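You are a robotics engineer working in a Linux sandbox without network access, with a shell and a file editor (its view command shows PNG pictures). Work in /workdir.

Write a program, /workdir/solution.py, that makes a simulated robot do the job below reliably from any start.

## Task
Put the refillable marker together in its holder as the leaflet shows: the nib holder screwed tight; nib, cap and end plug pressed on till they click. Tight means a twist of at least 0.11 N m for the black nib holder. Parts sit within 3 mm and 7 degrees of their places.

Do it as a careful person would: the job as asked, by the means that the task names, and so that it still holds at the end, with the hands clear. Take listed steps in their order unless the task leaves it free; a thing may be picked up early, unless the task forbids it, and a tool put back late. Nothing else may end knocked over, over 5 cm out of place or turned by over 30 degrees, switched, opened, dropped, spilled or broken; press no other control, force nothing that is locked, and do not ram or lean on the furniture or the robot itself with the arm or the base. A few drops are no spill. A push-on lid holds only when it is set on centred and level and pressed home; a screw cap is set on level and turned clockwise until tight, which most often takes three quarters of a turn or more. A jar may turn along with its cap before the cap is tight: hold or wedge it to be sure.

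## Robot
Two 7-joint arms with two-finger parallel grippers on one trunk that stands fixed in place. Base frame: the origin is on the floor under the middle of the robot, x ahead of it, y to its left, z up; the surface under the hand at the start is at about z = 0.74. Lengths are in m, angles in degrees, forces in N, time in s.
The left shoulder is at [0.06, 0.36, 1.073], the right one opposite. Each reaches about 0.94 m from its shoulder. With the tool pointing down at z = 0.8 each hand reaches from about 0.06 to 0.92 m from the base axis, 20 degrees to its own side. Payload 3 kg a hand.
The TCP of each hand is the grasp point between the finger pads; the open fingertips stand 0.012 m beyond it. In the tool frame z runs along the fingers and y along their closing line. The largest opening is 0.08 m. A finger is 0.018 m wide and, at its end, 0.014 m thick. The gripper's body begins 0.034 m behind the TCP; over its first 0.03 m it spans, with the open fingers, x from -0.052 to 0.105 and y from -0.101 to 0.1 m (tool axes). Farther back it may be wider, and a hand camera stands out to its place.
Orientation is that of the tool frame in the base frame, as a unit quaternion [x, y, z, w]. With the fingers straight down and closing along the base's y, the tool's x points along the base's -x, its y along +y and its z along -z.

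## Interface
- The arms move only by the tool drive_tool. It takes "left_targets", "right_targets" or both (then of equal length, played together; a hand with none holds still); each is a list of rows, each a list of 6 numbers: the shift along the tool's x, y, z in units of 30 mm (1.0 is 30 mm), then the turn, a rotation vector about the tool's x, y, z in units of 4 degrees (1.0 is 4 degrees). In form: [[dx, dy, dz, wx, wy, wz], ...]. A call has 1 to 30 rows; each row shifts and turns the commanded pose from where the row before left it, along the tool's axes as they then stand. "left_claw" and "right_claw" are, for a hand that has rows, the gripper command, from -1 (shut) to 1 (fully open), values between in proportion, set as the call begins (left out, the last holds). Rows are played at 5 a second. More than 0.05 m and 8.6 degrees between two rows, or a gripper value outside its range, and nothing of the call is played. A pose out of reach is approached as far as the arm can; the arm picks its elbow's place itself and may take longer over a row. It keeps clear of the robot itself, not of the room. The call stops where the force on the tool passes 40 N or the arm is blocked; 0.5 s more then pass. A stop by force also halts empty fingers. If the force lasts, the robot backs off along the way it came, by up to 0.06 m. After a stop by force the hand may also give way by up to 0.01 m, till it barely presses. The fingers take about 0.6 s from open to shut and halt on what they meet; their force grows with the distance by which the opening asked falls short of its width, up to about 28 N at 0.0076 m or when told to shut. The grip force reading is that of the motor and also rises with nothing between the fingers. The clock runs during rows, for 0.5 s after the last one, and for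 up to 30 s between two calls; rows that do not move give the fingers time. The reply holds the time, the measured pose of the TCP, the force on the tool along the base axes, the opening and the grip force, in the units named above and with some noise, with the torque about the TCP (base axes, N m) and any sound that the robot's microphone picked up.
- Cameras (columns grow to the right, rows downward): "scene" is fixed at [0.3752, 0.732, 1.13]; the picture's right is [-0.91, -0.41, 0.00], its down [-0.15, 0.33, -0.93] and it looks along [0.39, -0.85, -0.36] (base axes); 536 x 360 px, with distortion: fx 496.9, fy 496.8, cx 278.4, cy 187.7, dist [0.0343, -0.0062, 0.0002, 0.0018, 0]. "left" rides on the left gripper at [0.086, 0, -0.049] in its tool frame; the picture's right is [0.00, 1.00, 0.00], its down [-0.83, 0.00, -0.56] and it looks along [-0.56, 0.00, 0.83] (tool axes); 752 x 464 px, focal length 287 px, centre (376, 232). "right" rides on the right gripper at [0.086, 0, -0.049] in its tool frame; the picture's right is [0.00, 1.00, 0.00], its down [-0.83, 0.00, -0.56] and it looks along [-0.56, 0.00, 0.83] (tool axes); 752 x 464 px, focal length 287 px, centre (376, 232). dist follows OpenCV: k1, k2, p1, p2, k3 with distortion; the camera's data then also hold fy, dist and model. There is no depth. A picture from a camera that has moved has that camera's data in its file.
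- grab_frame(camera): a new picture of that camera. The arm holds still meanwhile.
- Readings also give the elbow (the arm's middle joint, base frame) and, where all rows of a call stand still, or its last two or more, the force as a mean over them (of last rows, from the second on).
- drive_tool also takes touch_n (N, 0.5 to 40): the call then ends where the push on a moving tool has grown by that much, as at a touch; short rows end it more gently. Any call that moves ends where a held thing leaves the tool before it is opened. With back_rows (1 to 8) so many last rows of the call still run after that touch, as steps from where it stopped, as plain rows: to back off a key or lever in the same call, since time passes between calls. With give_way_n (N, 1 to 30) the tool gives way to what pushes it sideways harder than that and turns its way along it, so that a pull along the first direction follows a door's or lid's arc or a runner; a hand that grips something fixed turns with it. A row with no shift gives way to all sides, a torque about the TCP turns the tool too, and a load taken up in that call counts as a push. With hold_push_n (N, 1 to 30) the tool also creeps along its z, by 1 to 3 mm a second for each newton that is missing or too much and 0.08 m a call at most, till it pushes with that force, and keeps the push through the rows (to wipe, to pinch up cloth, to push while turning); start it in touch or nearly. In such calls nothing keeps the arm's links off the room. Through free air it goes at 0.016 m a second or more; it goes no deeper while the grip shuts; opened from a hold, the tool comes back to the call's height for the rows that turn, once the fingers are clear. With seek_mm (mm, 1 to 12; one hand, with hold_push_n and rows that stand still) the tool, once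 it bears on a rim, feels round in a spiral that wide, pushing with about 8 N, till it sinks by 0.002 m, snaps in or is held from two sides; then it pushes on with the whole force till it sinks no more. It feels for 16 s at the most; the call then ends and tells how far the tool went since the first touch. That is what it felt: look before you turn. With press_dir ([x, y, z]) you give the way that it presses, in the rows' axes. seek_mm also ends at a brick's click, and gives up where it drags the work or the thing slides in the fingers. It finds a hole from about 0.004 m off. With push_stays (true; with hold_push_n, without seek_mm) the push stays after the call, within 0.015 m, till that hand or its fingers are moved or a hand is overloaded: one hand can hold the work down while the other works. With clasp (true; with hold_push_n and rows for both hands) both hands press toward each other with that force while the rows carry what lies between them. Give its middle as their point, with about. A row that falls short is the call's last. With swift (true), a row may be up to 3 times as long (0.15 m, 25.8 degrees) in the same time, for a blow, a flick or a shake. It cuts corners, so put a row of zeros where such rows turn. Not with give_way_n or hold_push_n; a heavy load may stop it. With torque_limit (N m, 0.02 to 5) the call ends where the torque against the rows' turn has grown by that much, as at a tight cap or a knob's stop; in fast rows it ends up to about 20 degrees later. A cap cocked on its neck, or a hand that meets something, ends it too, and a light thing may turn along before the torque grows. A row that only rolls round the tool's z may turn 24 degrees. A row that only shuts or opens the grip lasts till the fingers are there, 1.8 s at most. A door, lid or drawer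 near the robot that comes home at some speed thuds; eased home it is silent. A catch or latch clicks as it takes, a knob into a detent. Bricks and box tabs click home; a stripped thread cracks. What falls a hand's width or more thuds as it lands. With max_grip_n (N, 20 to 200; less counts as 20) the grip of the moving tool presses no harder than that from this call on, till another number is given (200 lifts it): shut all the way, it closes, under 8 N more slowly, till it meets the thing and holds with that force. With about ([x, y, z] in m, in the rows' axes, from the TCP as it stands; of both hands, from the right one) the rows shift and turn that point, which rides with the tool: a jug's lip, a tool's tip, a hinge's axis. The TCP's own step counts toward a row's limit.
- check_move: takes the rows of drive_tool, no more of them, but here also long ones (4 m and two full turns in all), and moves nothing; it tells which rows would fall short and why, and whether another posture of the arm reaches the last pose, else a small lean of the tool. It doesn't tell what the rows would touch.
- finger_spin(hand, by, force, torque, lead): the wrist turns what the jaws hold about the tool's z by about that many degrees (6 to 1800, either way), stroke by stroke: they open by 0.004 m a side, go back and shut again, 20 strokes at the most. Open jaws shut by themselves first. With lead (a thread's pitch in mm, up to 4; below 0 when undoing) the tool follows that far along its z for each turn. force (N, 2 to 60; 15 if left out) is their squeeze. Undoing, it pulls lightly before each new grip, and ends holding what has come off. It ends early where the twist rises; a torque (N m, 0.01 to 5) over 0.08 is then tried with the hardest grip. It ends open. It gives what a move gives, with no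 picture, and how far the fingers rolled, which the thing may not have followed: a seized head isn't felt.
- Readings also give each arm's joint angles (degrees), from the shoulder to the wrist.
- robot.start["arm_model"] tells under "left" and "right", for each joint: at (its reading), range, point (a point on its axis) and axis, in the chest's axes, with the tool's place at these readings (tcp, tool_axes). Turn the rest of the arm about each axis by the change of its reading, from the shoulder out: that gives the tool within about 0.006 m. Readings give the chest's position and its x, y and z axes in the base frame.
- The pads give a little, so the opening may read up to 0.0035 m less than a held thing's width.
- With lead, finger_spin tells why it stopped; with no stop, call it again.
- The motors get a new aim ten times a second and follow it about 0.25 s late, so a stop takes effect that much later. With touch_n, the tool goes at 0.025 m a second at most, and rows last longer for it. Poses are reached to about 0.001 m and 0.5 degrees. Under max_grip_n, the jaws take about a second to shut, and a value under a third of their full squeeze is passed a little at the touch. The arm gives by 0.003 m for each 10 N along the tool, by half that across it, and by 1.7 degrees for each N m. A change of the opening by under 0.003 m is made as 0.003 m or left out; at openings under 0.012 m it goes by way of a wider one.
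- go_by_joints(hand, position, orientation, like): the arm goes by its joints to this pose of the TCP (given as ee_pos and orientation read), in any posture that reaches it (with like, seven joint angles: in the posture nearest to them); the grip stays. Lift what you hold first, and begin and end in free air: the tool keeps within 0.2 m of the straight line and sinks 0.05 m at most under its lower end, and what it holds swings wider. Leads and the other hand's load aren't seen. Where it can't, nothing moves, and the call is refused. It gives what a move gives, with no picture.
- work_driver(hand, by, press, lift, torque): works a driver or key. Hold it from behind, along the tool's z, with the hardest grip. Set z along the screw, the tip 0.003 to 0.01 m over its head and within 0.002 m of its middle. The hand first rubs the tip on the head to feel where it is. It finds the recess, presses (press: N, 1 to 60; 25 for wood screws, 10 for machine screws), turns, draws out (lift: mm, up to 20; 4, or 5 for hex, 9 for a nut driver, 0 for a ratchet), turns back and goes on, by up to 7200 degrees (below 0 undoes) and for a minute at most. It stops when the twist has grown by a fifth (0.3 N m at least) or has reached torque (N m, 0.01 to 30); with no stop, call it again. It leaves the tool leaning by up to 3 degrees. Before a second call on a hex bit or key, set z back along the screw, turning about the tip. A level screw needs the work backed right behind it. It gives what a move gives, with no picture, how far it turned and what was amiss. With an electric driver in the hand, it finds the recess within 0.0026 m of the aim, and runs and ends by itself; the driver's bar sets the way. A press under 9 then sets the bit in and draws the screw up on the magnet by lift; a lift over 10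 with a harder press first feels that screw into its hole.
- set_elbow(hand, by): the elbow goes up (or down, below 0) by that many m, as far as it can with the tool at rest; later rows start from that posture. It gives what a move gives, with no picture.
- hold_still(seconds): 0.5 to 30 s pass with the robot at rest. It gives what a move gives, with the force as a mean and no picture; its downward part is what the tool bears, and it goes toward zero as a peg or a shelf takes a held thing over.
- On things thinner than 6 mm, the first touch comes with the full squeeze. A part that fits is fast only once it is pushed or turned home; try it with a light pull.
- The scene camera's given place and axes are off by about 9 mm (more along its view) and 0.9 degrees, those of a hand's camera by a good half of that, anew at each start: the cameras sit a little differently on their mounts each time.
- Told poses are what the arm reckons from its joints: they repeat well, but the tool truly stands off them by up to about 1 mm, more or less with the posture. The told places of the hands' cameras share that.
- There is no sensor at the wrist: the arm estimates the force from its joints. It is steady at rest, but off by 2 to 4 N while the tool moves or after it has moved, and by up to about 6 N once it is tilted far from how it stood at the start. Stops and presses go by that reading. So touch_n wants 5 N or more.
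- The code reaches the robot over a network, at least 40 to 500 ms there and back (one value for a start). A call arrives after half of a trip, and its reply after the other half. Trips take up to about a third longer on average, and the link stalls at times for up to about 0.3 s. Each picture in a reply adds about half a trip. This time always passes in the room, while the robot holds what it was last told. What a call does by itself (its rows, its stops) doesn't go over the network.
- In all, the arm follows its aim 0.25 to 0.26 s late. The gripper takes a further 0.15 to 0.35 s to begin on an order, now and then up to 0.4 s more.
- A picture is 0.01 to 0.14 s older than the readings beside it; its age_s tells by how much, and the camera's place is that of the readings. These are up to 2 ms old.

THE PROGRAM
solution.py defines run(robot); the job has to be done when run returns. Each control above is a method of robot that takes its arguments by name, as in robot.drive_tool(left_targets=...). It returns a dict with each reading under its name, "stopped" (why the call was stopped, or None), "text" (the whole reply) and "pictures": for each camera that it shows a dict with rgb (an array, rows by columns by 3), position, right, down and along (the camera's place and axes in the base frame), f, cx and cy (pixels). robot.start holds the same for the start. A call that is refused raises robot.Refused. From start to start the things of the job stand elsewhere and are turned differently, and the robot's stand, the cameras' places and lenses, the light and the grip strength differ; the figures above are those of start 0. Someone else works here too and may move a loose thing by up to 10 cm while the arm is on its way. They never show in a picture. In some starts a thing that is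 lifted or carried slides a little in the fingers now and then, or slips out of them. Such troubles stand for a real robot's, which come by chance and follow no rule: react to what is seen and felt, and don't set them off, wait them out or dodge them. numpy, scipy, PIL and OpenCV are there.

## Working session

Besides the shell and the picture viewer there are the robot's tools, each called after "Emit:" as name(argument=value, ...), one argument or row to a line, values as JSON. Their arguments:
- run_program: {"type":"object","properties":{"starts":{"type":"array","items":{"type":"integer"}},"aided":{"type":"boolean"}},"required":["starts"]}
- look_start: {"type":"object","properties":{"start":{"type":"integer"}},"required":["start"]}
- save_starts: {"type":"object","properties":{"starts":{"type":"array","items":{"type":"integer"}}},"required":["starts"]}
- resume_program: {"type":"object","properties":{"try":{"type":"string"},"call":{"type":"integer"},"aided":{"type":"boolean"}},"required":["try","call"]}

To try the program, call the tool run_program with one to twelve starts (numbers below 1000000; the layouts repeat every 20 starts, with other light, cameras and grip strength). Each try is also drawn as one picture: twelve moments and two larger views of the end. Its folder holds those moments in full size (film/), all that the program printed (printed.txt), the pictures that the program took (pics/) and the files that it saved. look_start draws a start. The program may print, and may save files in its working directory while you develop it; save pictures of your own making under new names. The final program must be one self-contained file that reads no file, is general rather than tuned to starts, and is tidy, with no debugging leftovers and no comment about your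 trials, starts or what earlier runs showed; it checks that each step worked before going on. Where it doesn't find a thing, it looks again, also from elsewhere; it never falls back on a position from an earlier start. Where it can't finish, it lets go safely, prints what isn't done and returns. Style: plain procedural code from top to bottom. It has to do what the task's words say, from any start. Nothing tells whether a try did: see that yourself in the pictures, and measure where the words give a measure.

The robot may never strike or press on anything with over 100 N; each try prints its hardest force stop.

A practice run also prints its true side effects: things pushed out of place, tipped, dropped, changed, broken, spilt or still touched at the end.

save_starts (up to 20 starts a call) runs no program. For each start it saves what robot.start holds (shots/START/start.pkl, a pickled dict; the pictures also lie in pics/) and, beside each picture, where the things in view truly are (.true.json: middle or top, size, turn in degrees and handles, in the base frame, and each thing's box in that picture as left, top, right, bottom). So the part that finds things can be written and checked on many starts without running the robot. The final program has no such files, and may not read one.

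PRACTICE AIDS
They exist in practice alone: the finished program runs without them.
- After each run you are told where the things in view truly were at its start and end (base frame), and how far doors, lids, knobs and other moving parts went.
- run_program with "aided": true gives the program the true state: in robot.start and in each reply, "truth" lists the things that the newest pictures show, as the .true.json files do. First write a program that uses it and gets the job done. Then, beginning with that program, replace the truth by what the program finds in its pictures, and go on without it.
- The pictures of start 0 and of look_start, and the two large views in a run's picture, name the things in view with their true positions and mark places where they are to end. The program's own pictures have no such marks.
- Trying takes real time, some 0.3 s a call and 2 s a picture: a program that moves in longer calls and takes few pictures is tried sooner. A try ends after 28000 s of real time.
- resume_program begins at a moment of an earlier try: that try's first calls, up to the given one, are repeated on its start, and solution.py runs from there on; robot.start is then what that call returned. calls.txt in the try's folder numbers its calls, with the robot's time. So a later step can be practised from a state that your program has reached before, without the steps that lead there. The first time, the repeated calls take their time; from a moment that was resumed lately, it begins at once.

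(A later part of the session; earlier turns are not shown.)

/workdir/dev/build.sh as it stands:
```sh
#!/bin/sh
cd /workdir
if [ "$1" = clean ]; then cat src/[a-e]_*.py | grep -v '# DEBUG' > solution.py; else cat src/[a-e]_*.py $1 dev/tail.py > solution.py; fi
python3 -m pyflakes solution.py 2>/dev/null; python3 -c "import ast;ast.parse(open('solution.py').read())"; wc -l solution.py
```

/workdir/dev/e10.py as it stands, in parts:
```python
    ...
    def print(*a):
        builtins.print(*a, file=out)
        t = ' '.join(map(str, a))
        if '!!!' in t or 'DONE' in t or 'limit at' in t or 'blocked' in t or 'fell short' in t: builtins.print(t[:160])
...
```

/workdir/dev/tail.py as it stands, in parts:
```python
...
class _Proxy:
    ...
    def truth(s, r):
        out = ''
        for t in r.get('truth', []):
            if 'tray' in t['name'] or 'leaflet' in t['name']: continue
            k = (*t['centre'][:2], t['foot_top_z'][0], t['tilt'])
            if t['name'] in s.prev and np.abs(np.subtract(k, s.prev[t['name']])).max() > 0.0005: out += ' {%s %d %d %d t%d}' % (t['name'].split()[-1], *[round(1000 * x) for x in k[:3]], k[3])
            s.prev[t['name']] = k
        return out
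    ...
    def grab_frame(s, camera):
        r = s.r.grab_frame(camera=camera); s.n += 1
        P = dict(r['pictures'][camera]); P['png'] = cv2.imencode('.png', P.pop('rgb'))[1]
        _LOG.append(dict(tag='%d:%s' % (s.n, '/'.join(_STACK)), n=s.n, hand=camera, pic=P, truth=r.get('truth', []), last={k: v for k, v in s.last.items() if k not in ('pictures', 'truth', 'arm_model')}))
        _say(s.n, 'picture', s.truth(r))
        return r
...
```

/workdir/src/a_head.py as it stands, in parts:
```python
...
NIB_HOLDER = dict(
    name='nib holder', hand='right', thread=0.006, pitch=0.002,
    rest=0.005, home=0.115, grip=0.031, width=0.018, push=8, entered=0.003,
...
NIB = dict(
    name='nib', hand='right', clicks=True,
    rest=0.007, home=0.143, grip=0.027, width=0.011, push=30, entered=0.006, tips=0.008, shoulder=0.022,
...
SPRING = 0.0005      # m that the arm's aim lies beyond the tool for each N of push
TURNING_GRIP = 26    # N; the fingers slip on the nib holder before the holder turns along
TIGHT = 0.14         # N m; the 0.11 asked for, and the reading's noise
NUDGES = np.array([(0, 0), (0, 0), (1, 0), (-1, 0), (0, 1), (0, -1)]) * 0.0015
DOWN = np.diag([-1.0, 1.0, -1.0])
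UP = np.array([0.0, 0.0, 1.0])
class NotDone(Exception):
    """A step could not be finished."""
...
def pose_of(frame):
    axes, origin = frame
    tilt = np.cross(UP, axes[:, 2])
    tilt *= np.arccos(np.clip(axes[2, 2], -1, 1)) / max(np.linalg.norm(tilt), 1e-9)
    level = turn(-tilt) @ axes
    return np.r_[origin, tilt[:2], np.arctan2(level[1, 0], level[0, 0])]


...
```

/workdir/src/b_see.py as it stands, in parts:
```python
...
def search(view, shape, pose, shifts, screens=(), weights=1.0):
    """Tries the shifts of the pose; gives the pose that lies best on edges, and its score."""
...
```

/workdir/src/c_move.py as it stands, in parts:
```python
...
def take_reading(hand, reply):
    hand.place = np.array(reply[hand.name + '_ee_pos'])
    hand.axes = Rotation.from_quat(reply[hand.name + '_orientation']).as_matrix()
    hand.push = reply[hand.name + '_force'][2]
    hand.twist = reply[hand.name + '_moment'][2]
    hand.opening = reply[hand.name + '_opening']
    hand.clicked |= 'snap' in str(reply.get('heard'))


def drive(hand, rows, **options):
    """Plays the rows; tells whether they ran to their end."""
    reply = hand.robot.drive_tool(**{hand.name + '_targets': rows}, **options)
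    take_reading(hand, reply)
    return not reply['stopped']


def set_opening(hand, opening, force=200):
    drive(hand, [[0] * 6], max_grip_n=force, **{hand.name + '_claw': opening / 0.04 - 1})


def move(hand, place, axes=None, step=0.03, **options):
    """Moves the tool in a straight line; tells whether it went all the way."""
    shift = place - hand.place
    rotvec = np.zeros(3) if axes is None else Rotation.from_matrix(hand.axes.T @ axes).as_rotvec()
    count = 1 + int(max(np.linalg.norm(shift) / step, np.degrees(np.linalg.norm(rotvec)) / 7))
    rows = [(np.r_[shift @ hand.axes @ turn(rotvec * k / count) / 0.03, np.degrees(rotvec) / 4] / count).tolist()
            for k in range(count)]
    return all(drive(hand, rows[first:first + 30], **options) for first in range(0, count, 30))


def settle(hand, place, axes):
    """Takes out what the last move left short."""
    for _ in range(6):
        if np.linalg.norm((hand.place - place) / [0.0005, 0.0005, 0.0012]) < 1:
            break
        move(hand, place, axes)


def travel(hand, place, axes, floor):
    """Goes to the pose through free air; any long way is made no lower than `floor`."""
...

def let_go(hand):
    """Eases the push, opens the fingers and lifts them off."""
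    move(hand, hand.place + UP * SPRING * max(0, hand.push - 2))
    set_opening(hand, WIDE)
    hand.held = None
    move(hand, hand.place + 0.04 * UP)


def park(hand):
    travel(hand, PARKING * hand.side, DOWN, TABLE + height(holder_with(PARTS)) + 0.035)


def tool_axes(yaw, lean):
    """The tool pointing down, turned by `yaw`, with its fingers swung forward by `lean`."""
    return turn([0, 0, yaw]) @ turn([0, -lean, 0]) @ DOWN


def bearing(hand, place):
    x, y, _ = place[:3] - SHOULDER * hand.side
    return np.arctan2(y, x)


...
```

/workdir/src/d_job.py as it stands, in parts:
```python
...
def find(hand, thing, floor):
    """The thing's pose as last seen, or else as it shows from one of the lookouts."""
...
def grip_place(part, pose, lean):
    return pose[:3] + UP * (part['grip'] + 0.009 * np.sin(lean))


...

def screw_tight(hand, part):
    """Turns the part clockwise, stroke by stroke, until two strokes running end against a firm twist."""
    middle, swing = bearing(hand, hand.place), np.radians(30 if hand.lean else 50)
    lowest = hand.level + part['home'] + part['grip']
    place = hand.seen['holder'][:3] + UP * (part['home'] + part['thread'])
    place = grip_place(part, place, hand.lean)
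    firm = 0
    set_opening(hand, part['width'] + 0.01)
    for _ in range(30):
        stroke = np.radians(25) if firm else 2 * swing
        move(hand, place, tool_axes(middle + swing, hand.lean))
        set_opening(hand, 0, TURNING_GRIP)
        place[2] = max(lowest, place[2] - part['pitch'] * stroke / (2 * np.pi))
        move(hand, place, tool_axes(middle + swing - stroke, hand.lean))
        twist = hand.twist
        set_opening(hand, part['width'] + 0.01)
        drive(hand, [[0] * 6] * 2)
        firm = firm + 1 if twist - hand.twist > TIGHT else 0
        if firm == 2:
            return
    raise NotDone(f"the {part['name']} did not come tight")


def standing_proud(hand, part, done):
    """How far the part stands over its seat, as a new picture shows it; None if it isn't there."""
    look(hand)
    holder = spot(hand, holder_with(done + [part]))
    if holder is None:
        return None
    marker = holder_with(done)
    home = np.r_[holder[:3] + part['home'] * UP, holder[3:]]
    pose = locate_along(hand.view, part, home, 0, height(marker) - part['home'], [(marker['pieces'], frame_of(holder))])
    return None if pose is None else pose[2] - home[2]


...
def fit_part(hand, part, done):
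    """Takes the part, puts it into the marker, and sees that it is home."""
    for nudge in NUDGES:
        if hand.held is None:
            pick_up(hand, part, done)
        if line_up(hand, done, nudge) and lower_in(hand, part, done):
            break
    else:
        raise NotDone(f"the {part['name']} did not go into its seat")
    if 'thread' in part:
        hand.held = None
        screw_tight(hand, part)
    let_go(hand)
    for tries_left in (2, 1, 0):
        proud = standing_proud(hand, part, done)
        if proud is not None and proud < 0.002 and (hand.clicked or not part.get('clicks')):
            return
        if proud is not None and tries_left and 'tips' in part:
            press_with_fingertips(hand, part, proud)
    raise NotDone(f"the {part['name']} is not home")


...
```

```bash
cd /workdir; grep -l 'finger_spin\|torque_limit' dev/*.py; grep -h 'finger_spin\|torque_limit' dev/e*.py | cut -c1-200; for r in 005 006 007 008 009 012; do echo == $r; grep -i 'spin\|twist\|torque' runs/${r}_*/printed.txt | cut -c1-330 | head -8; done; cat dev/e11.py
```

```text
dev/e7.py
dev/e9.py
        r = note(robot.finger_spin(hand=h, by=720, force=25, torque=0.15, lead=2.0))
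                r = move(robot, h, [xy[0], xy[1], z], ori(yb, lean), torque_limit=0.15, tag='turn'); learn(r)
== 005
== 006
== 007
== 008
spin r [584.5  16.  885.4] [ 0.3 -0.5 -0.8] F [0.2, -0.8, 0.9] M [-0.07, 0.12, -0.2] op 0.0289 0.1 t 152.3  {'fingers rolled': 720.0, 'strokes': 6}
spin r [584.   15.1 884.1] [-0.2 -0.9 43.9] F [-0.2, -0.1, -1.4] M [0.07, -0.07, -0.1] op 0.0289 0.0 t 188.8 the twist at the wrist rose to the torque asked for {'fingers rolled': 351.0, 'strokes': 5}
['time_s: 188.8', 'fingers rolled: 351.0', 'strokes: 5', 'stopped: the twist at the wrist rose to the torque asked for']
spin r [584.1  15.3 884.3] [-0.  -0.8 34. ] F [0.6, -0.2, -1.1] M [-0.08, 0.1, -0.12] op 0.0289 0.0 t 201.1 the twist at the wrist rose to the torque asked for {'fingers rolled': 2.0, 'strokes': 2}
['time_s: 201.1', 'fingers rolled: 2.0', 'strokes: 2', 'stopped: the twist at the wrist rose to the torque asked for']
== 009
== 012
def run(robot):
    note(robot.start); learn(robot.start)
    h = 'right'; name = 'black nib holder'
    pic(robot, h, 'x')
    p, R = pose(h)
    H = C(HOLD); y0 = radial(h, H)
    def st(): return ' nh %s bar %s hold %s' % (K[name]['yaw'], K['marker barrel']['yaw'], K[HOLD]['yaw'])
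    def rest(n=3):
        r = note(robot.drive_tool(right_targets=[[0] * 6] * n)); learn(r); return r['right_moment'][2]
    def yawnow(): return Rot.from_matrix(pose(h)[1] @ DOWN.T).as_euler('xyz', degrees=True)[2]
    for stroke, (g, first) in enumerate([(200, 100), (200, 20)]):
        note(robot.drive_tool(right_targets=[[0] * 6], right_claw=-0.3))
        move(robot, h, p, ori(y0 + 50), tag=None)
        m0 = rest()
        note(robot.drive_tool(right_targets=[[0] * 6], right_claw=-1, max_grip_n=g))
        print('grip', S['r']['right_gripper_force'], 'm0', m0, rest(), st())
        note(robot.drive_tool(right_targets=[[0, 0, 0, 0, 0, first / 4 / 20]] * 20))
        print(round(yawnow(), 1), rest(), st())
    for k in range(22):
        r = note(robot.drive_tool(right_targets=[[0, 0, 0, 0, 0, 0.25]] * 3))
        m1 = r['right_moment'][2]
        print(round(yawnow(), 1), m1, rest(), st(), r.get('heard') or '')
    print(rest(10), rest(10))
    note(robot.drive_tool(right_targets=[[0] * 6], right_claw=-0.3))
    print('open', round(yawnow(), 1), rest(), st())
```

```bash
cd /workdir; cat runs/012_start106/printed.txt | cut -c1-100 | head -32; grep -h '^turn' runs/009_start1/printed.txt | cut -c1-220 | tail -8; cat > dev/x1.py <<'E'


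def run(robot):
    hand = make_hand0(robot, 'right')
    T = {}
    def st():
        for t in robot.last.get('truth', []): T[t['name']] = t
        return 'nh %s bar %s hold %s' % tuple(T[n]['yaw'] for n in ('black nib holder', 'marker barrel', 'steel marker holder'))
    def yawnow(): return round(float(np.degrees(pose_of((hand.axes @ DOWN.T, hand.place))[5])), 1)
    robot.grab_frame(camera='right')
    place = hand.place.copy(); lean = np.radians(12); mid = bearing(hand, place)
    set_opening(hand, 0.028); print('begin', st())
    for lim, step in ((0.1, 1.0), (0.15, 1.0), (0.2, 1.0), (0.25, 1.0), (0.3, 1.0), (0.4, 1.0)):
        for closed in (False, True):
            move(hand, place, tool_axes(mid + 0.5, lean)); settle(hand, place, tool_axes(mid + 0.5, lean))
            if closed: set_opening(hand, 0)
            m0 = hand.twist
            rv = hand.axes.T @ [0, 0, -2.0 / 4]
            ok = drive(hand, [[0, 0, 0, *rv.tolist()]] * 15, torque_limit=lim)
            m1 = hand.twist; y = yawnow(); s = st(); g = robot.last['right_gripper_force']
            set_opening(hand, 0.028)
            print(lim, 'closed' if closed else 'open', 'ran' if ok else 'STOP', 'turned', round(np.degrees(mid + 0.5) - y, 1), 'M', m0, m1, hand.twist, g, s)


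def make_hand0(robot, name):
    hand = SimpleNamespace(robot=robot, name=name, side=np.array([1, -1, 1]), clicked=False)
    take_reading(hand, robot.start)
    return hand
E
dev/build.sh dev/x1.py; grep -n '^ *29[0-2]\|^ *28[8-9]' runs/013_start208/calls.txt | cut -c1-150
```

```text
grip 43.2 m0 -0.03 -0.02  nh 70.0 bar -58.0 hold 63.0
-13.7 0.1  nh -30.0 bar -59.0 hold 63.0
grip 43.0 m0 -0.04 -0.03  nh -30.0 bar -59.0 hold 63.0
66.4 0.08  nh -50.0 bar -59.0 hold 63.0
63.2 0.09 0.1  nh -54.0 bar -60.0 hold 63.0 
60.5 0.05 0.05  nh -56.0 bar -60.0 hold 63.0 
57.4 -0.01 0.0  nh -60.0 bar -60.0 hold 63.0 
54.3 0.06 0.06  nh -63.0 bar -60.0 hold 63.0 
51.6 0.15 0.12  nh -65.0 bar -60.0 hold 63.0 
48.7 0.16 0.13  nh -68.0 bar -61.0 hold 63.0 
45.8 0.08 0.01  nh -71.0 bar -61.0 hold 63.0 
43.1 0.31 0.22  nh -74.0 bar -61.0 hold 63.0 
40.0 0.31 0.16  nh -76.0 bar -61.0 hold 63.0 
37.1 0.34 0.2  nh -79.0 bar -62.0 hold 62.0 
34.2 0.39 0.29  nh -81.0 bar -62.0 hold 61.0 
31.0 0.42 0.31  nh -82.0 bar -63.0 hold 61.0 
28.2 0.5 0.37  nh -83.0 bar -63.0 hold 60.0 
25.1 0.5 0.37  nh -83.0 bar -63.0 hold 60.0 
22.1 0.47 0.35  nh -84.0 bar -63.0 hold 60.0 
19.1 0.44 0.33  nh -84.0 bar -63.0 hold 60.0 
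16.1 0.34 0.25  nh -84.0 bar -63.0 hold 60.0 
13.4 0.45 0.34  nh -85.0 bar -64.0 hold 60.0 
10.2 0.5 0.41  nh -87.0 bar -65.0 hold 58.0 
7.1 0.55 0.45  nh -88.0 bar -65.0 hold 58.0 
4.1 0.51 0.39  nh -89.0 bar -66.0 hold 58.0 
1.3 0.37 0.27  nh -89.0 bar -66.0 hold 58.0 
0.16 0.12
open 0.3 0.02  nh -89.0 bar -65.0 hold 58.0
turn r [585.4  16.  883.8] [ 0.   0.  19.1] F [-0.8, -0.7, -0.8] M [0.04, 0.01, -0.05] op 0.0179 25.2 t 198.5  
turn r [585.4  16.  883.8] [ 0.   0.1 18.1] F [-0.5, -0.6, -1.1] M [0.04, 0.13, -0.07] op 0.0179 24.8 t 200.0  
turn r [585.   16.  883.8] [-0.  -0.2 17.1] F [-0.5, -0.4, -0.7] M [-0.11, 0.29, 0.07] op 0.0179 25.0 t 201.6  
turn r [585.1  16.1 883.8] [-0.  -0.2 16.2] F [-0.1, -0.3, -0.9] M [-0.06, 0.16, 0.09] op 0.0179 24.9 t 203.2  
turn r [585.2  16.2 883.8] [-0.  -0.2 15.2] F [0.0, 0.1, -0.6] M [-0.02, 0.22, 0.17] op 0.0179 25.3 t 204.7  
turn r [585.2  16.2 883.8] [-0.  -0.2 14.3] F [-0.3, 0.3, -0.7] M [-0.04, 0.18, 0.14] op 0.0179 25.0 t 206.3  
turn r [585.2  16.1 883.8] [-0.  -0.2 13.3] F [0.0, -0.2, -0.6] M [0.08, 0.21, 0.21] op 0.0179 25.0 t 207.8  
turn r [585.3  16.2 883.8] [-0.  -0.2 12.1] F [0.4, 0.0, -1.0] M [0.1, 0.19, 0.13] op 0.0179 24.9 t 209.4  
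980 solution.py
288:288 405.9 s drive_tool
289:289 406.9 s drive_tool
290:290 407.7 s drive_tool
291:291 408.8 s drive_tool
292:292 409.8 s drive_tool
```

Emit:
resume_program(
  try="013_start208",
  call=289,
  aided=true,
)

```text
start 208: the program ran to its end; ended at 488 s after 59 calls; force stops 0; side effects: none; picture: runs/014_start208/film.png
truly, at the start (base frame, m): steel marker holder middle [0.794, 0.029, 0.764], turned 73.0 degrees; marker barrel middle [0.77, 0.264, 0.797], turned -88.0 degrees; teal ink cartridge middle [0.773, 0.188, 0.799], turned -88.0 degrees; teal collar middle [0.693, 0.223, 0.754], turned -88.0 degrees; black nib holder middle [0.779, -0.132, 0.766], turned -90.0 degrees; felt nib middle [0.699, -0.132, 0.764], turned -90.0 degrees; white marker cap middle [0.779, -0.208, 0.775], turned -90.0 degrees; teal end plug middle [0.699, -0.208, 0.754], turned -90.0 degrees; nib tray middle [0.739, -0.17, 0.75], turned -90.0 degrees; barrel tray middle [0.731, 0.225, 0.753], turned -88.0 degrees
truly, at the end (base frame, m): steel marker holder middle [0.794, 0.029, 0.764], turned 73.0 degrees; marker barrel middle [0.794, 0.029, 0.815], turned -110.0 degrees; teal ink cartridge middle [0.795, 0.029, 0.828], turned -104.0 degrees; teal collar middle [0.794, 0.029, 0.851], turned -110.0 degrees; black nib holder middle [0.794, 0.029, 0.876], turned -72.0 degrees; felt nib middle [0.699, -0.132, 0.764], turned -90.0 degrees; white marker cap middle [0.779, -0.208, 0.775], turned -90.0 degrees; teal end plug middle [0.699, -0.208, 0.754], turned -90.0 degrees; marker leaflet middle [0.989, 0.065, 0.873], turned -92.0 degrees; barrel tray middle [0.731, 0.224, 0.753], turned -87.0 degrees; nib tray middle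 [0.739, -0.17, 0.75], turned -90.0 degrees
begin nh -70.0 bar -109.0 hold 73.0
0.1 open ran turned 30.1 M -0.02 -0.07 -0.06 0.2 nh -70.0 bar -109.0 hold 73.0
0.1 closed STOP turned 0.9 M -0.01 0.01 0.01 42.5 nh -69.0 bar -109.0 hold 73.0
0.15 open ran turned 30.2 M -0.01 -0.03 0.01 0.2 nh -69.0 bar -109.0 hold 73.0
0.15 closed STOP turned 1.5 M -0.05 0.06 0.03 43.3 nh -70.0 bar -109.0 hold 73.0
0.2 open ran turned 30.0 M 0.03 -0.06 -0.05 0.0 nh -70.0 bar -109.0 hold 73.0
0.2 closed STOP turned 2.0 M -0.1 -0.01 0.01 42.6 nh -70.0 bar -109.0 hold 73.0
0.25 open ran turned 30.0 M -0.01 0.0 0.03 0.1 nh -70.0 bar -109.0 hold 73.0
0.25 closed STOP turned 1.5 M -0.12 -0.01 0.01 42.8 nh -70.0 bar -109.0 hold 73.0
0.3 open ran turned 29.9 M -0.05 -0.09 -0.09 0.1 nh -70.0 bar -109.0 hold 73.0
0.3 closed STOP turned 7.5 M -0.13 -0.04 -0.03 43.2 nh -71.0 bar -110.0 hold 73.0
0.4 open ran turned 29.9 M 0.02 0.04 0.03 0.0 nh -71.0 bar -110.0 hold 73.0
0.4 closed ran turned 29.5 M 0.04 0.38 -0.15 42.8 nh -73.0 bar -110.0 hold 73.0
{}
```

```bash
cd /workdir; python3 - <<'E'
s=open('src/c_move.py').read()
s=s.replace("def move(hand, place, axes=None, step=0.03, **options):","def move(hand, place, axes=None, step=0.03, turn_step=7, **options):")
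s=s.replace("np.degrees(np.linalg.norm(rotvec)) / 7))","np.degrees(np.linalg.norm(rotvec)) / turn_step))")
s=s.replace("""def set_opening(hand, opening, force=200):
    drive(hand, [[0] * 6], max_grip_n=force, **{""","""def set_opening(hand, opening):
    drive(hand, [[0] * 6], **{""")
s=s.replace("hand.clicked","hand.locked").replace("clicked=False","locked=False")
s=s.replace("    hand.twist = reply[hand.name + '_moment'][2]\n","")
open('src/c_move.py','w').write(s)
s=open('src/d_job.py').read()
s=s.replace("hand.clicked","hand.locked")
a=s.index("def screw_tight"); b=s.index("def standing_proud")
s=s[:a]+'''def screw_tight(hand, part, proud):
    """Turns the part clockwise, stroke by stroke, until the twist stops it and a new grip confirms that."""
    holder = hand.seen['holder']
    swing = np.radians(30 if hand.lean else 50)
    yaw = bearing(hand, holder) + swing
    seated = grip_place(part, holder[:3] + part['home'] * UP, hand.lean)
    stopped = False
    for _ in range(30):
        place, axes = seated + max(proud, 0) * UP, tool_axes(yaw, hand.lean)
        travel(hand, place, axes, 0)
        settle(hand, place, axes)
        set_opening(hand, 0)
        confirming = stopped
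        stroke = np.radians(20) if confirming else 2 * swing
        stopped = not move(hand, place - UP * part['pitch'] * stroke / (2 * np.pi), tool_axes(yaw - stroke, hand.lean),
                           turn_step=2 if confirming else 7, torque_limit=TIGHT)
        turned = Rotation.from_matrix(axes.T @ hand.axes).magnitude()
        proud -= part['pitch'] * turned / (2 * np.pi)
        hand.locked = confirming and stopped and turned < np.radians(8)
        if hand.locked:
            break
        set_opening(hand, part['width'] + 0.012)
    let_go(hand)


'''+s[b:]
a=s.index("    if 'thread' in part:\n        hand.held = None"); b=s.index("def run(")
s=s[:a]+'''    let_go(hand)
    for tries_left in (3, 2, 1, 0):
        proud = standing_proud(hand, part, done)
        if proud is not None and proud < 0.002 and (hand.locked or not part.get('locks')):
            return
        if proud is not None and tries_left:
            (screw_tight if 'thread' in part else press_with_fingertips)(hand, part, proud)
    raise NotDone(f"the {part['name']} is not home")


'''+s[b:]
open('src/d_job.py','w').write(s)
s=open('src/a_head.py').read()
s=s.replace("clicks=True","locks=True").replace("thread=0.006, pitch=0.002,","locks=True, thread=0.006, pitch=0.002,")
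s=s.replace("TURNING_GRIP = 26    # N; the fingers slip on the nib holder before the holder turns along\n","")
s=s.replace("TIGHT = 0.14         # N m; the 0.11 asked for, and the reading's noise","TIGHT = 0.16         # N m; the 0.11 asked for, with a margin")
open('src/a_head.py','w').write(s)
s=open('dev/tail.py').read()
s=s.replace("k = (*t['centre'][:2], t['foot_top_z'][0], t['tilt'])","k = (*t['centre'][:2], t['foot_top_z'][0], t['tilt'])\n            if 'nib holder' in t['name'] and 'screw_tight' in _STACK: out += ' nhyaw %d' % t['yaw']")
s=s.replace("t['name'].split()[-1]","t['name'].replace('nib holder', 'NH').split()[-1]")
open('dev/tail.py','w').write(s)
E
cat > dev/tw.py <<'E'
import sys,re
for d in sys.argv[1:]:
    T=open(d+'/full.txt').read(); out=[]
    for seg in T.split('> screw_tight')[1:]:
        seg=seg[:seg.find('> let_go')]; prev=None; closed=False
        for l in seg.split('\n'):
            m=re.search(r'\] \[\S+, \S+, (\S+)\] F.* op (\S+) (\S+)',l)
            if not m: continue
            y,op=float(m.group(1)),float(m.group(2)); g=m.group(3)
            if op<0.025 and closed: out.append('%d%s'%(round(prev-y),'!' if 'STOP' in l else '')); G=g
            closed=op<0.025; prev=y
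        out.append('|')
    if out: print(d[-4:], 'grip', G, ' '.join(out), sum(int(x.strip('!')) for x in out if x!='|'))
E
dev/build.sh
```

```text
950 solution.py
```

Emit:
run_program(
  starts=[220,201,202,203,205,206,217,228],
  aided=true,
)

```text
start 220: the program ran to its end; ended at 494 s after 365 calls; force stops 0; side effects: none; picture: runs/015_start220/film.png
truly, at the start (base frame, m): steel marker holder middle [0.698, 0.083, 0.764], turned -163.0 degrees; marker barrel middle [0.734, 0.301, 0.797], turned -111.0 degrees; teal ink cartridge middle [0.706, 0.231, 0.799], turned -111.0 degrees; teal collar middle [0.647, 0.294, 0.754], turned -111.0 degrees; black nib holder middle [0.729, -0.082, 0.766], turned -90.0 degrees; felt nib middle [0.649, -0.082, 0.764], turned -90.0 degrees; white marker cap middle [0.729, -0.158, 0.775], turned -90.0 degrees; teal end plug middle [0.649, -0.158, 0.754], turned -90.0 degrees; barrel tray middle [0.683, 0.28, 0.753], turned -111.0 degrees; nib tray middle [0.689, -0.12, 0.75], turned -90.0 degrees
truly, at the end (base frame, m): steel marker holder middle [0.698, 0.083, 0.764], turned -163.0 degrees; marker barrel middle [0.698, 0.083, 0.814], turned -164.0 degrees; teal ink cartridge middle [0.698, 0.084, 0.828], turned -127.0 degrees; teal collar middle [0.698, 0.083, 0.851], turned -136.0 degrees; black nib holder middle [0.698, 0.083, 0.876], turned -71.0 degrees; felt nib middle [0.698, 0.083, 0.9], turned -55.0 degrees; white marker cap middle [0.698, 0.083, 0.901], turned -66.0 degrees; teal end plug middle [0.698, 0.083, 0.933], turned -66.0 degrees; barrel tray middle [0.683, 0.28, 0.753], turned -111.0 degrees; nib tray middle [0.689, -0.12, 0.75], turned -90.0 degrees
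The marker is put together.
{}

start 201: the program ran to its end; ended at 543 s after 369 calls; force stops 0; side effects: none; picture: runs/015_start201/film.png
truly, at the start (base frame, m): steel marker holder middle [0.585, 0.016, 0.764], turned -17.0 degrees; marker barrel middle [0.67, 0.244, 0.797], turned -88.0 degrees; teal ink cartridge middle [0.673, 0.168, 0.799], turned -88.0 degrees; teal collar middle [0.594, 0.203, 0.754], turned -88.0 degrees; black nib holder middle [0.679, -0.132, 0.766], turned -90.0 degrees; felt nib middle [0.599, -0.132, 0.764], turned -90.0 degrees; white marker cap middle [0.679, -0.208, 0.775], turned -90.0 degrees; teal end plug middle [0.599, -0.208, 0.754], turned -90.0 degrees; barrel tray middle [0.632, 0.205, 0.753], turned -88.0 degrees; nib tray middle [0.639, -0.17, 0.75], turned -90.0 degrees; marker leaflet middle [0.906, -0.048, 0.873], turned -94.0 degrees
truly, at the end (base frame, m): steel marker holder middle [0.585, 0.016, 0.764], turned -17.0 degrees; marker barrel middle [0.585, 0.016, 0.814], turned -77.0 degrees; teal ink cartridge middle [0.585, 0.016, 0.828], turned -112.0 degrees; teal collar middle [0.584, 0.016, 0.851], turned -110.0 degrees; black nib holder middle [0.585, 0.016, 0.878], turned 6.0 degrees; felt nib middle [0.585, 0.016, 0.902], turned -54.0 degrees; white marker cap middle [0.585, 0.016, 0.903], turned -65.0 degrees; teal end plug middle [0.585, 0.016, 0.936], turned -65.0 degrees; barrel tray middle [0.632, 0.204, 0.753], turned -88.0 degrees; nib tray middle [0.639, -0.17, 0.75], turned -90.0 degrees
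The marker is put together.
{'still_held': 24, 'lower_in': 8, 'press_with_fingertips': 1}

start 202: the program ran to its end; ended at 642 s after 403 calls; force stops 0; side effects: none; picture: runs/015_start202/film.png
truly, at the start (base frame, m): steel marker holder middle [0.586, 0.071, 0.764], turned -36.0 degrees; marker barrel middle [0.681, 0.31, 0.797], turned -100.0 degrees; teal ink cartridge middle [0.667, 0.236, 0.799], turned -100.0 degrees; teal collar middle [0.598, 0.287, 0.754], turned -100.0 degrees; black nib holder middle [0.679, -0.082, 0.766], turned -90.0 degrees; felt nib middle [0.599, -0.082, 0.764], turned -90.0 degrees; white marker cap middle [0.679, -0.158, 0.775], turned -90.0 degrees; teal end plug middle [0.599, -0.158, 0.754], turned -90.0 degrees; barrel tray middle [0.635, 0.28, 0.753], turned -100.0 degrees; nib tray middle [0.639, -0.12, 0.75], turned -90.0 degrees; marker leaflet middle [0.893, 0.096, 0.873], turned -92.0 degrees
truly, at the end (base frame, m): steel marker holder middle [0.586, 0.071, 0.764], turned -36.0 degrees; marker barrel middle [0.586, 0.071, 0.814], turned -158.0 degrees; teal ink cartridge middle [0.586, 0.071, 0.828], turned -122.0 degrees; teal collar middle [0.586, 0.071, 0.851], turned -133.0 degrees; black nib holder middle [0.586, 0.071, 0.876], turned -69.0 degrees; felt nib middle [0.586, 0.071, 0.9], turned -50.0 degrees; white marker cap middle [0.586, 0.071, 0.901], turned -61.0 degrees; teal end plug middle [0.586, 0.071, 0.933], turned -62.0 degrees; barrel tray middle [0.635, 0.28, 0.753], turned -101.0 degrees; nib tray middle [0.639, -0.12, 0.75], turned -90.0 degrees
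The marker is put together.
{}

start 203: the program ran to its end; ended at 471 s after 353 calls; force stops 0; side effects: none; picture: runs/015_start203/film.png
truly, at the start (base frame, m): steel marker holder middle [0.649, 0.019, 0.764], turned 89.0 degrees; marker barrel middle [0.686, 0.262, 0.797], turned -104.0 degrees; teal ink cartridge middle [0.667, 0.188, 0.799], turned -104.0 degrees; teal collar middle [0.601, 0.244, 0.754], turned -104.0 degrees; black nib holder middle [0.687, -0.164, 0.766], turned -95.0 degrees; felt nib middle [0.607, -0.156, 0.764], turned -95.0 degrees; white marker cap middle [0.68, -0.24, 0.775], turned -95.0 degrees; teal end plug middle [0.6, -0.232, 0.754], turned -95.0 degrees; nib tray middle [0.643, -0.198, 0.75], turned -95.0 degrees; barrel tray middle [0.638, 0.235, 0.753], turned -104.0 degrees; marker leaflet middle [0.868, 0.139, 0.873], turned -88.0 degrees
truly, at the end (base frame, m): steel marker holder middle [0.649, 0.019, 0.764], turned 89.0 degrees; marker barrel middle [0.649, 0.019, 0.814], turned -153.0 degrees; teal ink cartridge middle [0.649, 0.019, 0.828], turned -129.0 degrees; teal collar middle [0.649, 0.02, 0.851], turned -131.0 degrees; black nib holder middle [0.649, 0.019, 0.876], turned -76.0 degrees; felt nib middle [0.649, 0.019, 0.9], turned -66.0 degrees; white marker cap middle [0.649, 0.019, 0.901], turned -72.0 degrees; teal end plug middle [0.66, -0.052, 0.747], turned 22.0 degrees; barrel tray middle [0.638, 0.234, 0.753], turned -104.0 degrees; nib tray middle [0.644, -0.199, 0.75], turned -95.0 degrees
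Stopped: the right arm was stopped on its way. Not fitted: end plug
{'still_held': 19, 'lower_in': 6}

start 205: the program ran to its end; ended at 526 s after 346 calls; force stops 0; side effects: none; picture: runs/015_start205/film.png
truly, at the start (base frame, m): steel marker holder middle [0.782, -0.037, 0.764], turned -101.0 degrees; marker barrel middle [0.763, 0.224, 0.797], turned -69.0 degrees; teal ink cartridge middle [0.79, 0.153, 0.799], turned -69.0 degrees; teal collar middle [0.704, 0.161, 0.754], turned -69.0 degrees; black nib holder middle [0.779, -0.182, 0.766], turned -90.0 degrees; felt nib middle [0.699, -0.182, 0.764], turned -90.0 degrees; white marker cap middle [0.779, -0.258, 0.775], turned -90.0 degrees; teal end plug middle [0.699, -0.258, 0.754], turned -90.0 degrees; barrel tray middle [0.739, 0.175, 0.753], turned -69.0 degrees; nib tray middle [0.739, -0.22, 0.75], turned -90.0 degrees
truly, at the end (base frame, m): steel marker holder middle [0.782, -0.037, 0.764], turned -101.0 degrees; marker barrel middle [0.782, -0.037, 0.814], turned -102.0 degrees; teal ink cartridge middle [0.782, -0.037, 0.828], turned -89.0 degrees; teal collar middle [0.782, -0.036, 0.851], turned -96.0 degrees; black nib holder middle [0.782, -0.037, 0.876], turned -83.0 degrees; felt nib middle [0.782, -0.037, 0.9], turned -64.0 degrees; white marker cap middle [0.782, -0.037, 0.901], turned -65.0 degrees; teal end plug middle [0.782, -0.037, 0.933], turned -66.0 degrees; nib tray middle [0.739, -0.22, 0.75], turned -90.0 degrees; barrel tray middle [0.739, 0.174, 0.753], turned -69.0 degrees
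The marker is put together.
{}

start 206: the program ran to its end; ended at 529 s after 360 calls; force stops 0; side effects: none; picture: runs/015_start206/film.png
truly, at the start (base frame, m): steel marker holder middle [0.649, 0.071, 0.764], turned 63.0 degrees; marker barrel middle [0.677, 0.32, 0.797], turned -89.0 degrees; teal ink cartridge middle [0.678, 0.244, 0.799], turned -89.0 degrees; teal collar middle [0.599, 0.281, 0.754], turned -89.0 degrees; black nib holder middle [0.679, -0.082, 0.766], turned -90.0 degrees; felt nib middle [0.599, -0.082, 0.764], turned -90.0 degrees; white marker cap middle [0.679, -0.158, 0.775], turned -90.0 degrees; teal end plug middle [0.599, -0.158, 0.754], turned -90.0 degrees; barrel tray middle [0.637, 0.281, 0.753], turned -89.0 degrees; nib tray middle [0.639, -0.12, 0.75], turned -90.0 degrees; marker leaflet middle [0.905, 0.069, 0.873], turned -84.0 degrees
truly, at the end (base frame, m): steel marker holder middle [0.649, 0.071, 0.764], turned 63.0 degrees; marker barrel middle [0.649, 0.07, 0.814], turned -57.0 degrees; teal ink cartridge middle [0.649, 0.071, 0.828], turned -105.0 degrees; teal collar middle [0.649, 0.071, 0.851], turned -116.0 degrees; black nib holder middle [0.649, 0.071, 0.876], turned -67.0 degrees; felt nib middle [0.649, 0.071, 0.9], turned -52.0 degrees; white marker cap middle [0.649, 0.071, 0.901], turned -65.0 degrees; teal end plug middle [0.649, 0.071, 0.933], turned -64.0 degrees; barrel tray middle [0.637, 0.282, 0.753], turned -89.0 degrees; nib tray middle [0.639, -0.12, 0.75], turned -90.0 degrees
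The marker is put together.
{}

start 217: the program ran to its end; ended at 520 s after 401 calls; force stops 0; side effects: none; picture: runs/015_start217/film.png
truly, at the start (base frame, m): steel marker holder middle [0.741, 0.141, 0.764], turned 15.0 degrees; marker barrel middle [0.727, 0.371, 0.797], turned -98.0 degrees; teal ink cartridge middle [0.717, 0.295, 0.799], turned -98.0 degrees; teal collar middle [0.645, 0.343, 0.754], turned -98.0 degrees; black nib holder middle [0.732, -0.029, 0.766], turned -96.0 degrees; felt nib middle [0.653, -0.02, 0.764], turned -96.0 degrees; white marker cap middle [0.725, -0.104, 0.775], turned -96.0 degrees; teal end plug middle [0.645, -0.096, 0.754], turned -96.0 degrees; nib tray middle [0.689, -0.062, 0.75], turned -96.0 degrees; barrel tray middle [0.682, 0.338, 0.753], turned -98.0 degrees
truly, at the end (base frame, m): steel marker holder middle [0.741, 0.141, 0.764], turned 15.0 degrees; marker barrel middle [0.741, 0.141, 0.814], turned -166.0 degrees; teal ink cartridge middle [0.741, 0.141, 0.828], turned -119.0 degrees; teal collar middle [0.741, 0.141, 0.851], turned -122.0 degrees; black nib holder middle [0.741, 0.141, 0.877], turned 164.0 degrees; felt nib middle [0.741, 0.141, 0.901], turned -69.0 degrees; white marker cap middle [0.741, 0.141, 0.902], turned -68.0 degrees; teal end plug middle [0.741, 0.141, 0.934], turned -69.0 degrees; barrel tray middle [0.682, 0.338, 0.753], turned -98.0 degrees; nib tray middle [0.689, -0.062, 0.75], turned -96.0 degrees
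The marker is put together.
{}

start 228: the program ran to its end; ended at 524 s after 391 calls; force stops 0; side effects: none; picture: runs/015_start228/film.png
truly, at the start (base frame, m): steel marker holder middle [0.794, 0.029, 0.764], turned 73.0 degrees; marker barrel middle [0.77, 0.265, 0.797], turned -88.0 degrees; teal ink cartridge middle [0.773, 0.189, 0.799], turned -88.0 degrees; teal collar middle [0.693, 0.223, 0.754], turned -87.0 degrees; black nib holder middle [0.779, -0.132, 0.766], turned -90.0 degrees; felt nib middle [0.699, -0.132, 0.764], turned -90.0 degrees; white marker cap middle [0.779, -0.208, 0.775], turned -90.0 degrees; teal end plug middle [0.699, -0.208, 0.754], turned -90.0 degrees; barrel tray middle [0.731, 0.225, 0.753], turned -88.0 degrees; nib tray middle [0.739, -0.17, 0.75], turned -90.0 degrees
truly, at the end (base frame, m): steel marker holder middle [0.794, 0.029, 0.764], turned 73.0 degrees; marker barrel middle [0.794, 0.029, 0.814], turned -108.0 degrees; teal ink cartridge middle [0.795, 0.03, 0.828], turned -103.0 degrees; teal collar middle [0.794, 0.029, 0.851], turned -101.0 degrees; black nib holder middle [0.794, 0.029, 0.876], turned -70.0 degrees; felt nib middle [0.794, 0.029, 0.9], turned -71.0 degrees; white marker cap middle [0.794, 0.029, 0.901], turned -73.0 degrees; teal end plug middle [0.794, 0.029, 0.933], turned -72.0 degrees; barrel tray middle [0.731, 0.224, 0.753], turned -87.0 degrees; nib tray middle [0.739, -0.17, 0.75], turned -90.0 degrees
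The marker is put together.
{}
```

```bash
cd /workdir; python3 dev/tw.py runs/015_*; sed -n '/> screw_tight/,/fit_part r nib \.\./p' runs/015_start201/full.txt | grep -v 'settle\|locate\|spot' | cut -c1-175 | tail -22
```

```text
t201 grip 44.8 100 49! 20 38! 20 100 6! 20 6! 20! 19! 20 84! 20 22! 20 66! 18! 6! | 654
t202 grip 39.9 100 16! 20 63! 20 96! 20 100 23! 20 6! 20 13! 20 46! 20 100 100 11! 14! 20 5! 20 6! 20 101 4! 20 67! 3! | 1094
t203 grip 43.6 100 73! 20 38! 20 92! 20 100 100 101 100 100 76! 20 100 25! 4! | 1089
t205 grip 37.1 35! 20 100 101 14! 20 12! 21 101 100 32! 19 100 100 99 100 100 23! 5! | 1102
t206 grip 31.2 100 100 16! 20 5! 20 16! 14! 20 100 101 100 100 100 100 100 79! 19! 1! | 1111
t217 grip 30.9 8! 20 60 60 38! 20 38! 3! | 60 60 60 3! 8! 4! | 59 61 60 60 60 22! 20 16! 9! 19 40! 5! | 873
t220 grip 42.4 100 100 17! 20 41! 20 100 100 100 37! 3! | 100 100 100 101 36! 14! 7! | 1096
t228 grip 44.0 59 60 60 60 18! 20! 20 54! 19 60 60 16! 20 59 60 60 60 60 60 60 59 60 31! 8! 2! | 1105
    245 t368 r [586.1, 15.2, 889.5] [-0.1, 0.6, 85.4] F [0.1, -0.8, -0.1] Mz -0.06 op 0.0173 45.3    {barrel 585 16 762 t1} {cartridge 586 16 774 t1} {collar 586 16 847 t1} nh
    246 t372 r [584.2, 15.7, 888.7] [-0.1, 0.2, 19.0] F [-0.6, -0.7, -1.2] Mz 0.03 op 0.0173 44.7 STOP stopped in row 11 (right hand): the torque grew by the amount asked   {b
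    247 t373 r [584.2, 15.7, 888.6] [-0.1, 0.2, 19.0] F [-0.4, -0.7, -1.9] Mz 0.03 op 0.0303 0.1    {cartridge 585 16 774 t0} nhyaw 30
    248 t376 r [585.5, 16.3, 888.0] [-0.1, 0.1, 85.7] F [-0.6, -2.1, 0.4] Mz -0.01 op 0.0303 0.0    nhyaw 30
      249 t377 r [585.0, 15.2, 888.0] [-0.1, 0.1, 85.4] F [0.5, -2.3, 0.3] Mz -0.01 op 0.0303 0.2    nhyaw 30
      250 t378 r [585.9, 15.9, 887.8] [0.3, -0.3, 85.5] F [0.8, -1.3, 0.3] Mz 0.1 op 0.0303 0.1    nhyaw 30
      251 t379 r [585.0, 15.0, 887.9] [-0.1, 0.1, 85.4] F [1.9, -2.3, 0.3] Mz 0.07 op 0.0303 0.0    nhyaw 30
      252 t380 r [585.2, 15.8, 888.0] [-0.1, 0.1, 86.0] F [0.0, -2.3, -0.1] Mz 0.02 op 0.0303 0.0    nhyaw 30
    253 t381 r [585.1, 16.0, 888.2] [-0.1, 0.1, 85.9] F [-0.5, -2.1, 0.2] Mz 0.03 op 0.018 44.8    nhyaw 30
    254 t385 r [584.9, 15.9, 888.1] [0.0, 0.0, 67.8] F [-1.4, 0.0, -0.7] Mz 0.13 op 0.018 44.6 STOP stopped in row 11 (right hand): the torque grew by the amount asked   nhyaw
    255 t386 r [584.9, 15.9, 888.1] [0.0, 0.0, 67.8] F [-1.4, 0.0, -0.7] Mz 0.13 op 0.03 0.1    nhyaw 12
    256 t388 r [585.5, 15.6, 888.5] [-0.2, -0.0, 85.5] F [1.2, -1.0, -1.5] Mz -0.12 op 0.03 0.1    nhyaw 12
    257 t389 r [585.6, 15.5, 888.5] [-0.2, -0.0, 85.4] F [1.7, -1.6, -1.3] Mz -0.12 op 0.017 45.2    {cartridge 585 16 774 t1} nhyaw 12
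    258 t391 r [585.0, 15.8, 888.4] [-0.2, -0.0, 79.1] F [2.0, -0.6, -0.6] Mz -0.06 op 0.017 44.8 STOP stopped in row 5 (right hand): the torque grew by the amount asked   {ca
    > let_go r
      259 t392 r [585.2, 15.8, 888.4] [-0.2, -0.0, 79.1] F [1.8, -0.5, -0.9] Mz -0.06 op 0.017 44.9    nhyaw 5
      260 t394 r [585.2, 15.8, 888.4] [-0.2, -0.0, 79.1] F [1.9, -0.5, -1.1] Mz -0.06 op 0.052 0.0    {collar 584 16 847 t0} nhyaw 5
      261 t395 r [585.2, 15.3, 928.1] [-0.1, 0.1, 79.1] F [0.5, -1.0, -2.4] Mz -0.08 op 0.052 0.0    nhyaw 5
  > standing_proud r nib holder ..
    262 picture 
  < standing_proud 0.0018 
> fit_part r nib ..
```

```bash
cd /workdir; sed -n '/fit_part r end plug/,$p' runs/015_start203/full.txt | grep -v '> spot\|> locate\|settle' | cut -c1-200 | head -50
```

```text
> fit_part r end plug ..
  > pick_up r end plug ..
    324 t435 r [646.6, 17.9, 953.8] [-0.1, -0.4, 32.6] F [0.9, 0.1, 0.2] Mz -0.13 op 0.0517 0.0   
    > choose_grip r end plug ..
    < choose_grip (0.1745, 0.0000) 
    325 t436 r [646.6, 17.4, 971.9] [-0.1, -0.4, 32.6] F [1.0, -0.2, -0.6] Mz -0.19 op 0.0517 0.1   
    326 t438 r [600.2, -232.9, 971.4] [0.1, -0.1, 10.4] F [-0.3, 0.2, 0.9] Mz -0.06 op 0.0517 0.0   
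    327 t440 r [598.5, -233.0, 826.5] [-0.1, 0.1, 10.0] F [0.4, -0.3, 2.0] Mz -0.11 op 0.0517 0.1   
    328 picture 
    < spot [599.1, -234.2, 747.4] [-0.1, 0.0, 0.0] [(0.81, 1.0), (0.43, 0.94)]
    329 t443 r [599.3, -234.7, 766.4] [-0.1, 0.1, 10.0] F [0.9, 0.3, 1.7] Mz -0.12 op 0.0517 0.1   
    330 picture 
      331 t444 r [598.6, -233.8, 766.5] [-0.1, 0.1, 10.0] F [1.7, -0.2, 1.6] Mz -0.14 op 0.0517 0.1   
      332 t445 r [598.5, -233.8, 766.4] [0.2, -0.2, 10.0] F [1.3, -0.3, 1.7] Mz -0.17 op 0.0517 0.0   
      333 t446 r [600.1, -234.0, 766.4] [-0.1, 0.1, 10.0] F [0.7, -0.1, 1.2] Mz -0.19 op 0.0517 0.1   
      334 t446 r [598.6, -233.9, 766.6] [-0.1, 0.1, 10.0] F [0.0, -0.6, 0.9] Mz -0.16 op 0.0517 0.0   
    335 t448 r [598.7, -233.9, 766.7] [-0.1, 0.1, 10.0] F [0.1, -0.6, 0.8] Mz -0.15 op 0.0207 43.7   
    336 t449 r [598.5, -233.8, 806.4] [-0.1, 0.1, 10.0] F [0.6, 0.3, -0.8] Mz -0.12 op 0.0207 43.9    {plug 600 -233 787 t0}
    > still_held r
      337 picture 
      < locate_along [598.8, -234.0, 787.4] [-0.0, 0.0, 10.0] [(0.72, 0), (0.7, 0.5), (0.7, 0.4)]
    < still_held True 
  > line_up r .. [0.0, 0.0]
    338 t451 r [598.3, -234.8, 976.4] [-0.1, 0.1, 10.0] F [0.6, 0.1, -0.3] Mz -0.07 op 0.0207 43.9    {plug 600 -234 957 t0}
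    339 t454 r [640.4, -22.1, 976.3] [0.1, -0.4, 29.1] F [0.9, -0.1, -0.2] Mz -0.05 op 0.0 33.4 STOP stopped in row 8 (right hand): the held thing left the tool thud  {plug 660 -51 740 t177}
> put_back r ..
  340 t456 r [599.0, -234.1, 975.9] [-0.1, 0.1, 13.3] F [0.8, -0.2, 1.3] Mz -0.09 op 0.0 33.0    {plug 660 -52 740 t180}
  341 t458 r [598.8, -232.8, 796.3] [0.1, 0.1, 13.3] F [-0.7, -0.2, 1.3] Mz 0.02 op 0.0 34.0   
    342 t458 r [598.8, -234.7, 796.1] [0.1, -0.0, 12.7] F [0.0, 0.2, 1.4] Mz -0.04 op 0.0 33.2   
    343 t459 r [598.8, -234.7, 797.5] [-0.4, -0.2, 13.3] F [0.6, 0.7, 0.4] Mz -0.11 op 0.0 33.1   
    344 t460 r [598.2, -233.9, 796.0] [0.1, 0.1, 13.3] F [0.4, 0.2, 1.3] Mz -0.06 op 0.0 33.5   
    345 t461 r [598.6, -233.5, 796.4] [0.1, -0.0, 12.7] F [0.3, -0.1, 0.7] Mz -0.06 op 0.0 33.5   
    346 t461 r [599.3, -234.5, 796.5] [0.1, -0.0, 13.3] F [0.3, 0.7, 0.1] Mz -0.1 op 0.0 33.3   
    347 t462 r [598.7, -233.6, 796.2] [0.1, -0.0, 13.3] F [0.6, 0.5, 0.2] Mz -0.13 op 0.0 33.4   
  348 t464 r [598.6, -234.7, 765.0] [-0.4, -0.2, 13.3] F [0.0, 0.5, 1.5] Mz -0.07 op 0.0 33.4   
  > let_go r
    349 t465 r [598.5, -234.7, 765.0] [-0.4, -0.2, 13.3] F [0.2, 0.6, 1.3] Mz -0.08 op 0.0 33.0   
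    350 t466 r [598.6, -234.7, 765.0] [-0.4, -0.2, 12.9] F [0.4, 0.5, 1.6] Mz -0.07 op 0.0519 0.1   
    351 t467 r [598.1, -234.3, 804.7] [-0.4, -0.2, 12.9] F [0.0, 0.3, 0.0] Mz -0.07 op 0.0519 0.0   
352 t469 r [599.7, -234.8, 975.2] [-0.4, -0.2, 12.9] F [0.7, -0.5, -0.2] Mz -0.11 op 0.0519 0.0   
353 t471 r [499.7, -360.4, 1020.4] [0.3, -0.0, 0.2] F [1.8, -0.7, 0.9] Mz -0.09 op 0.0519 0.0   
```

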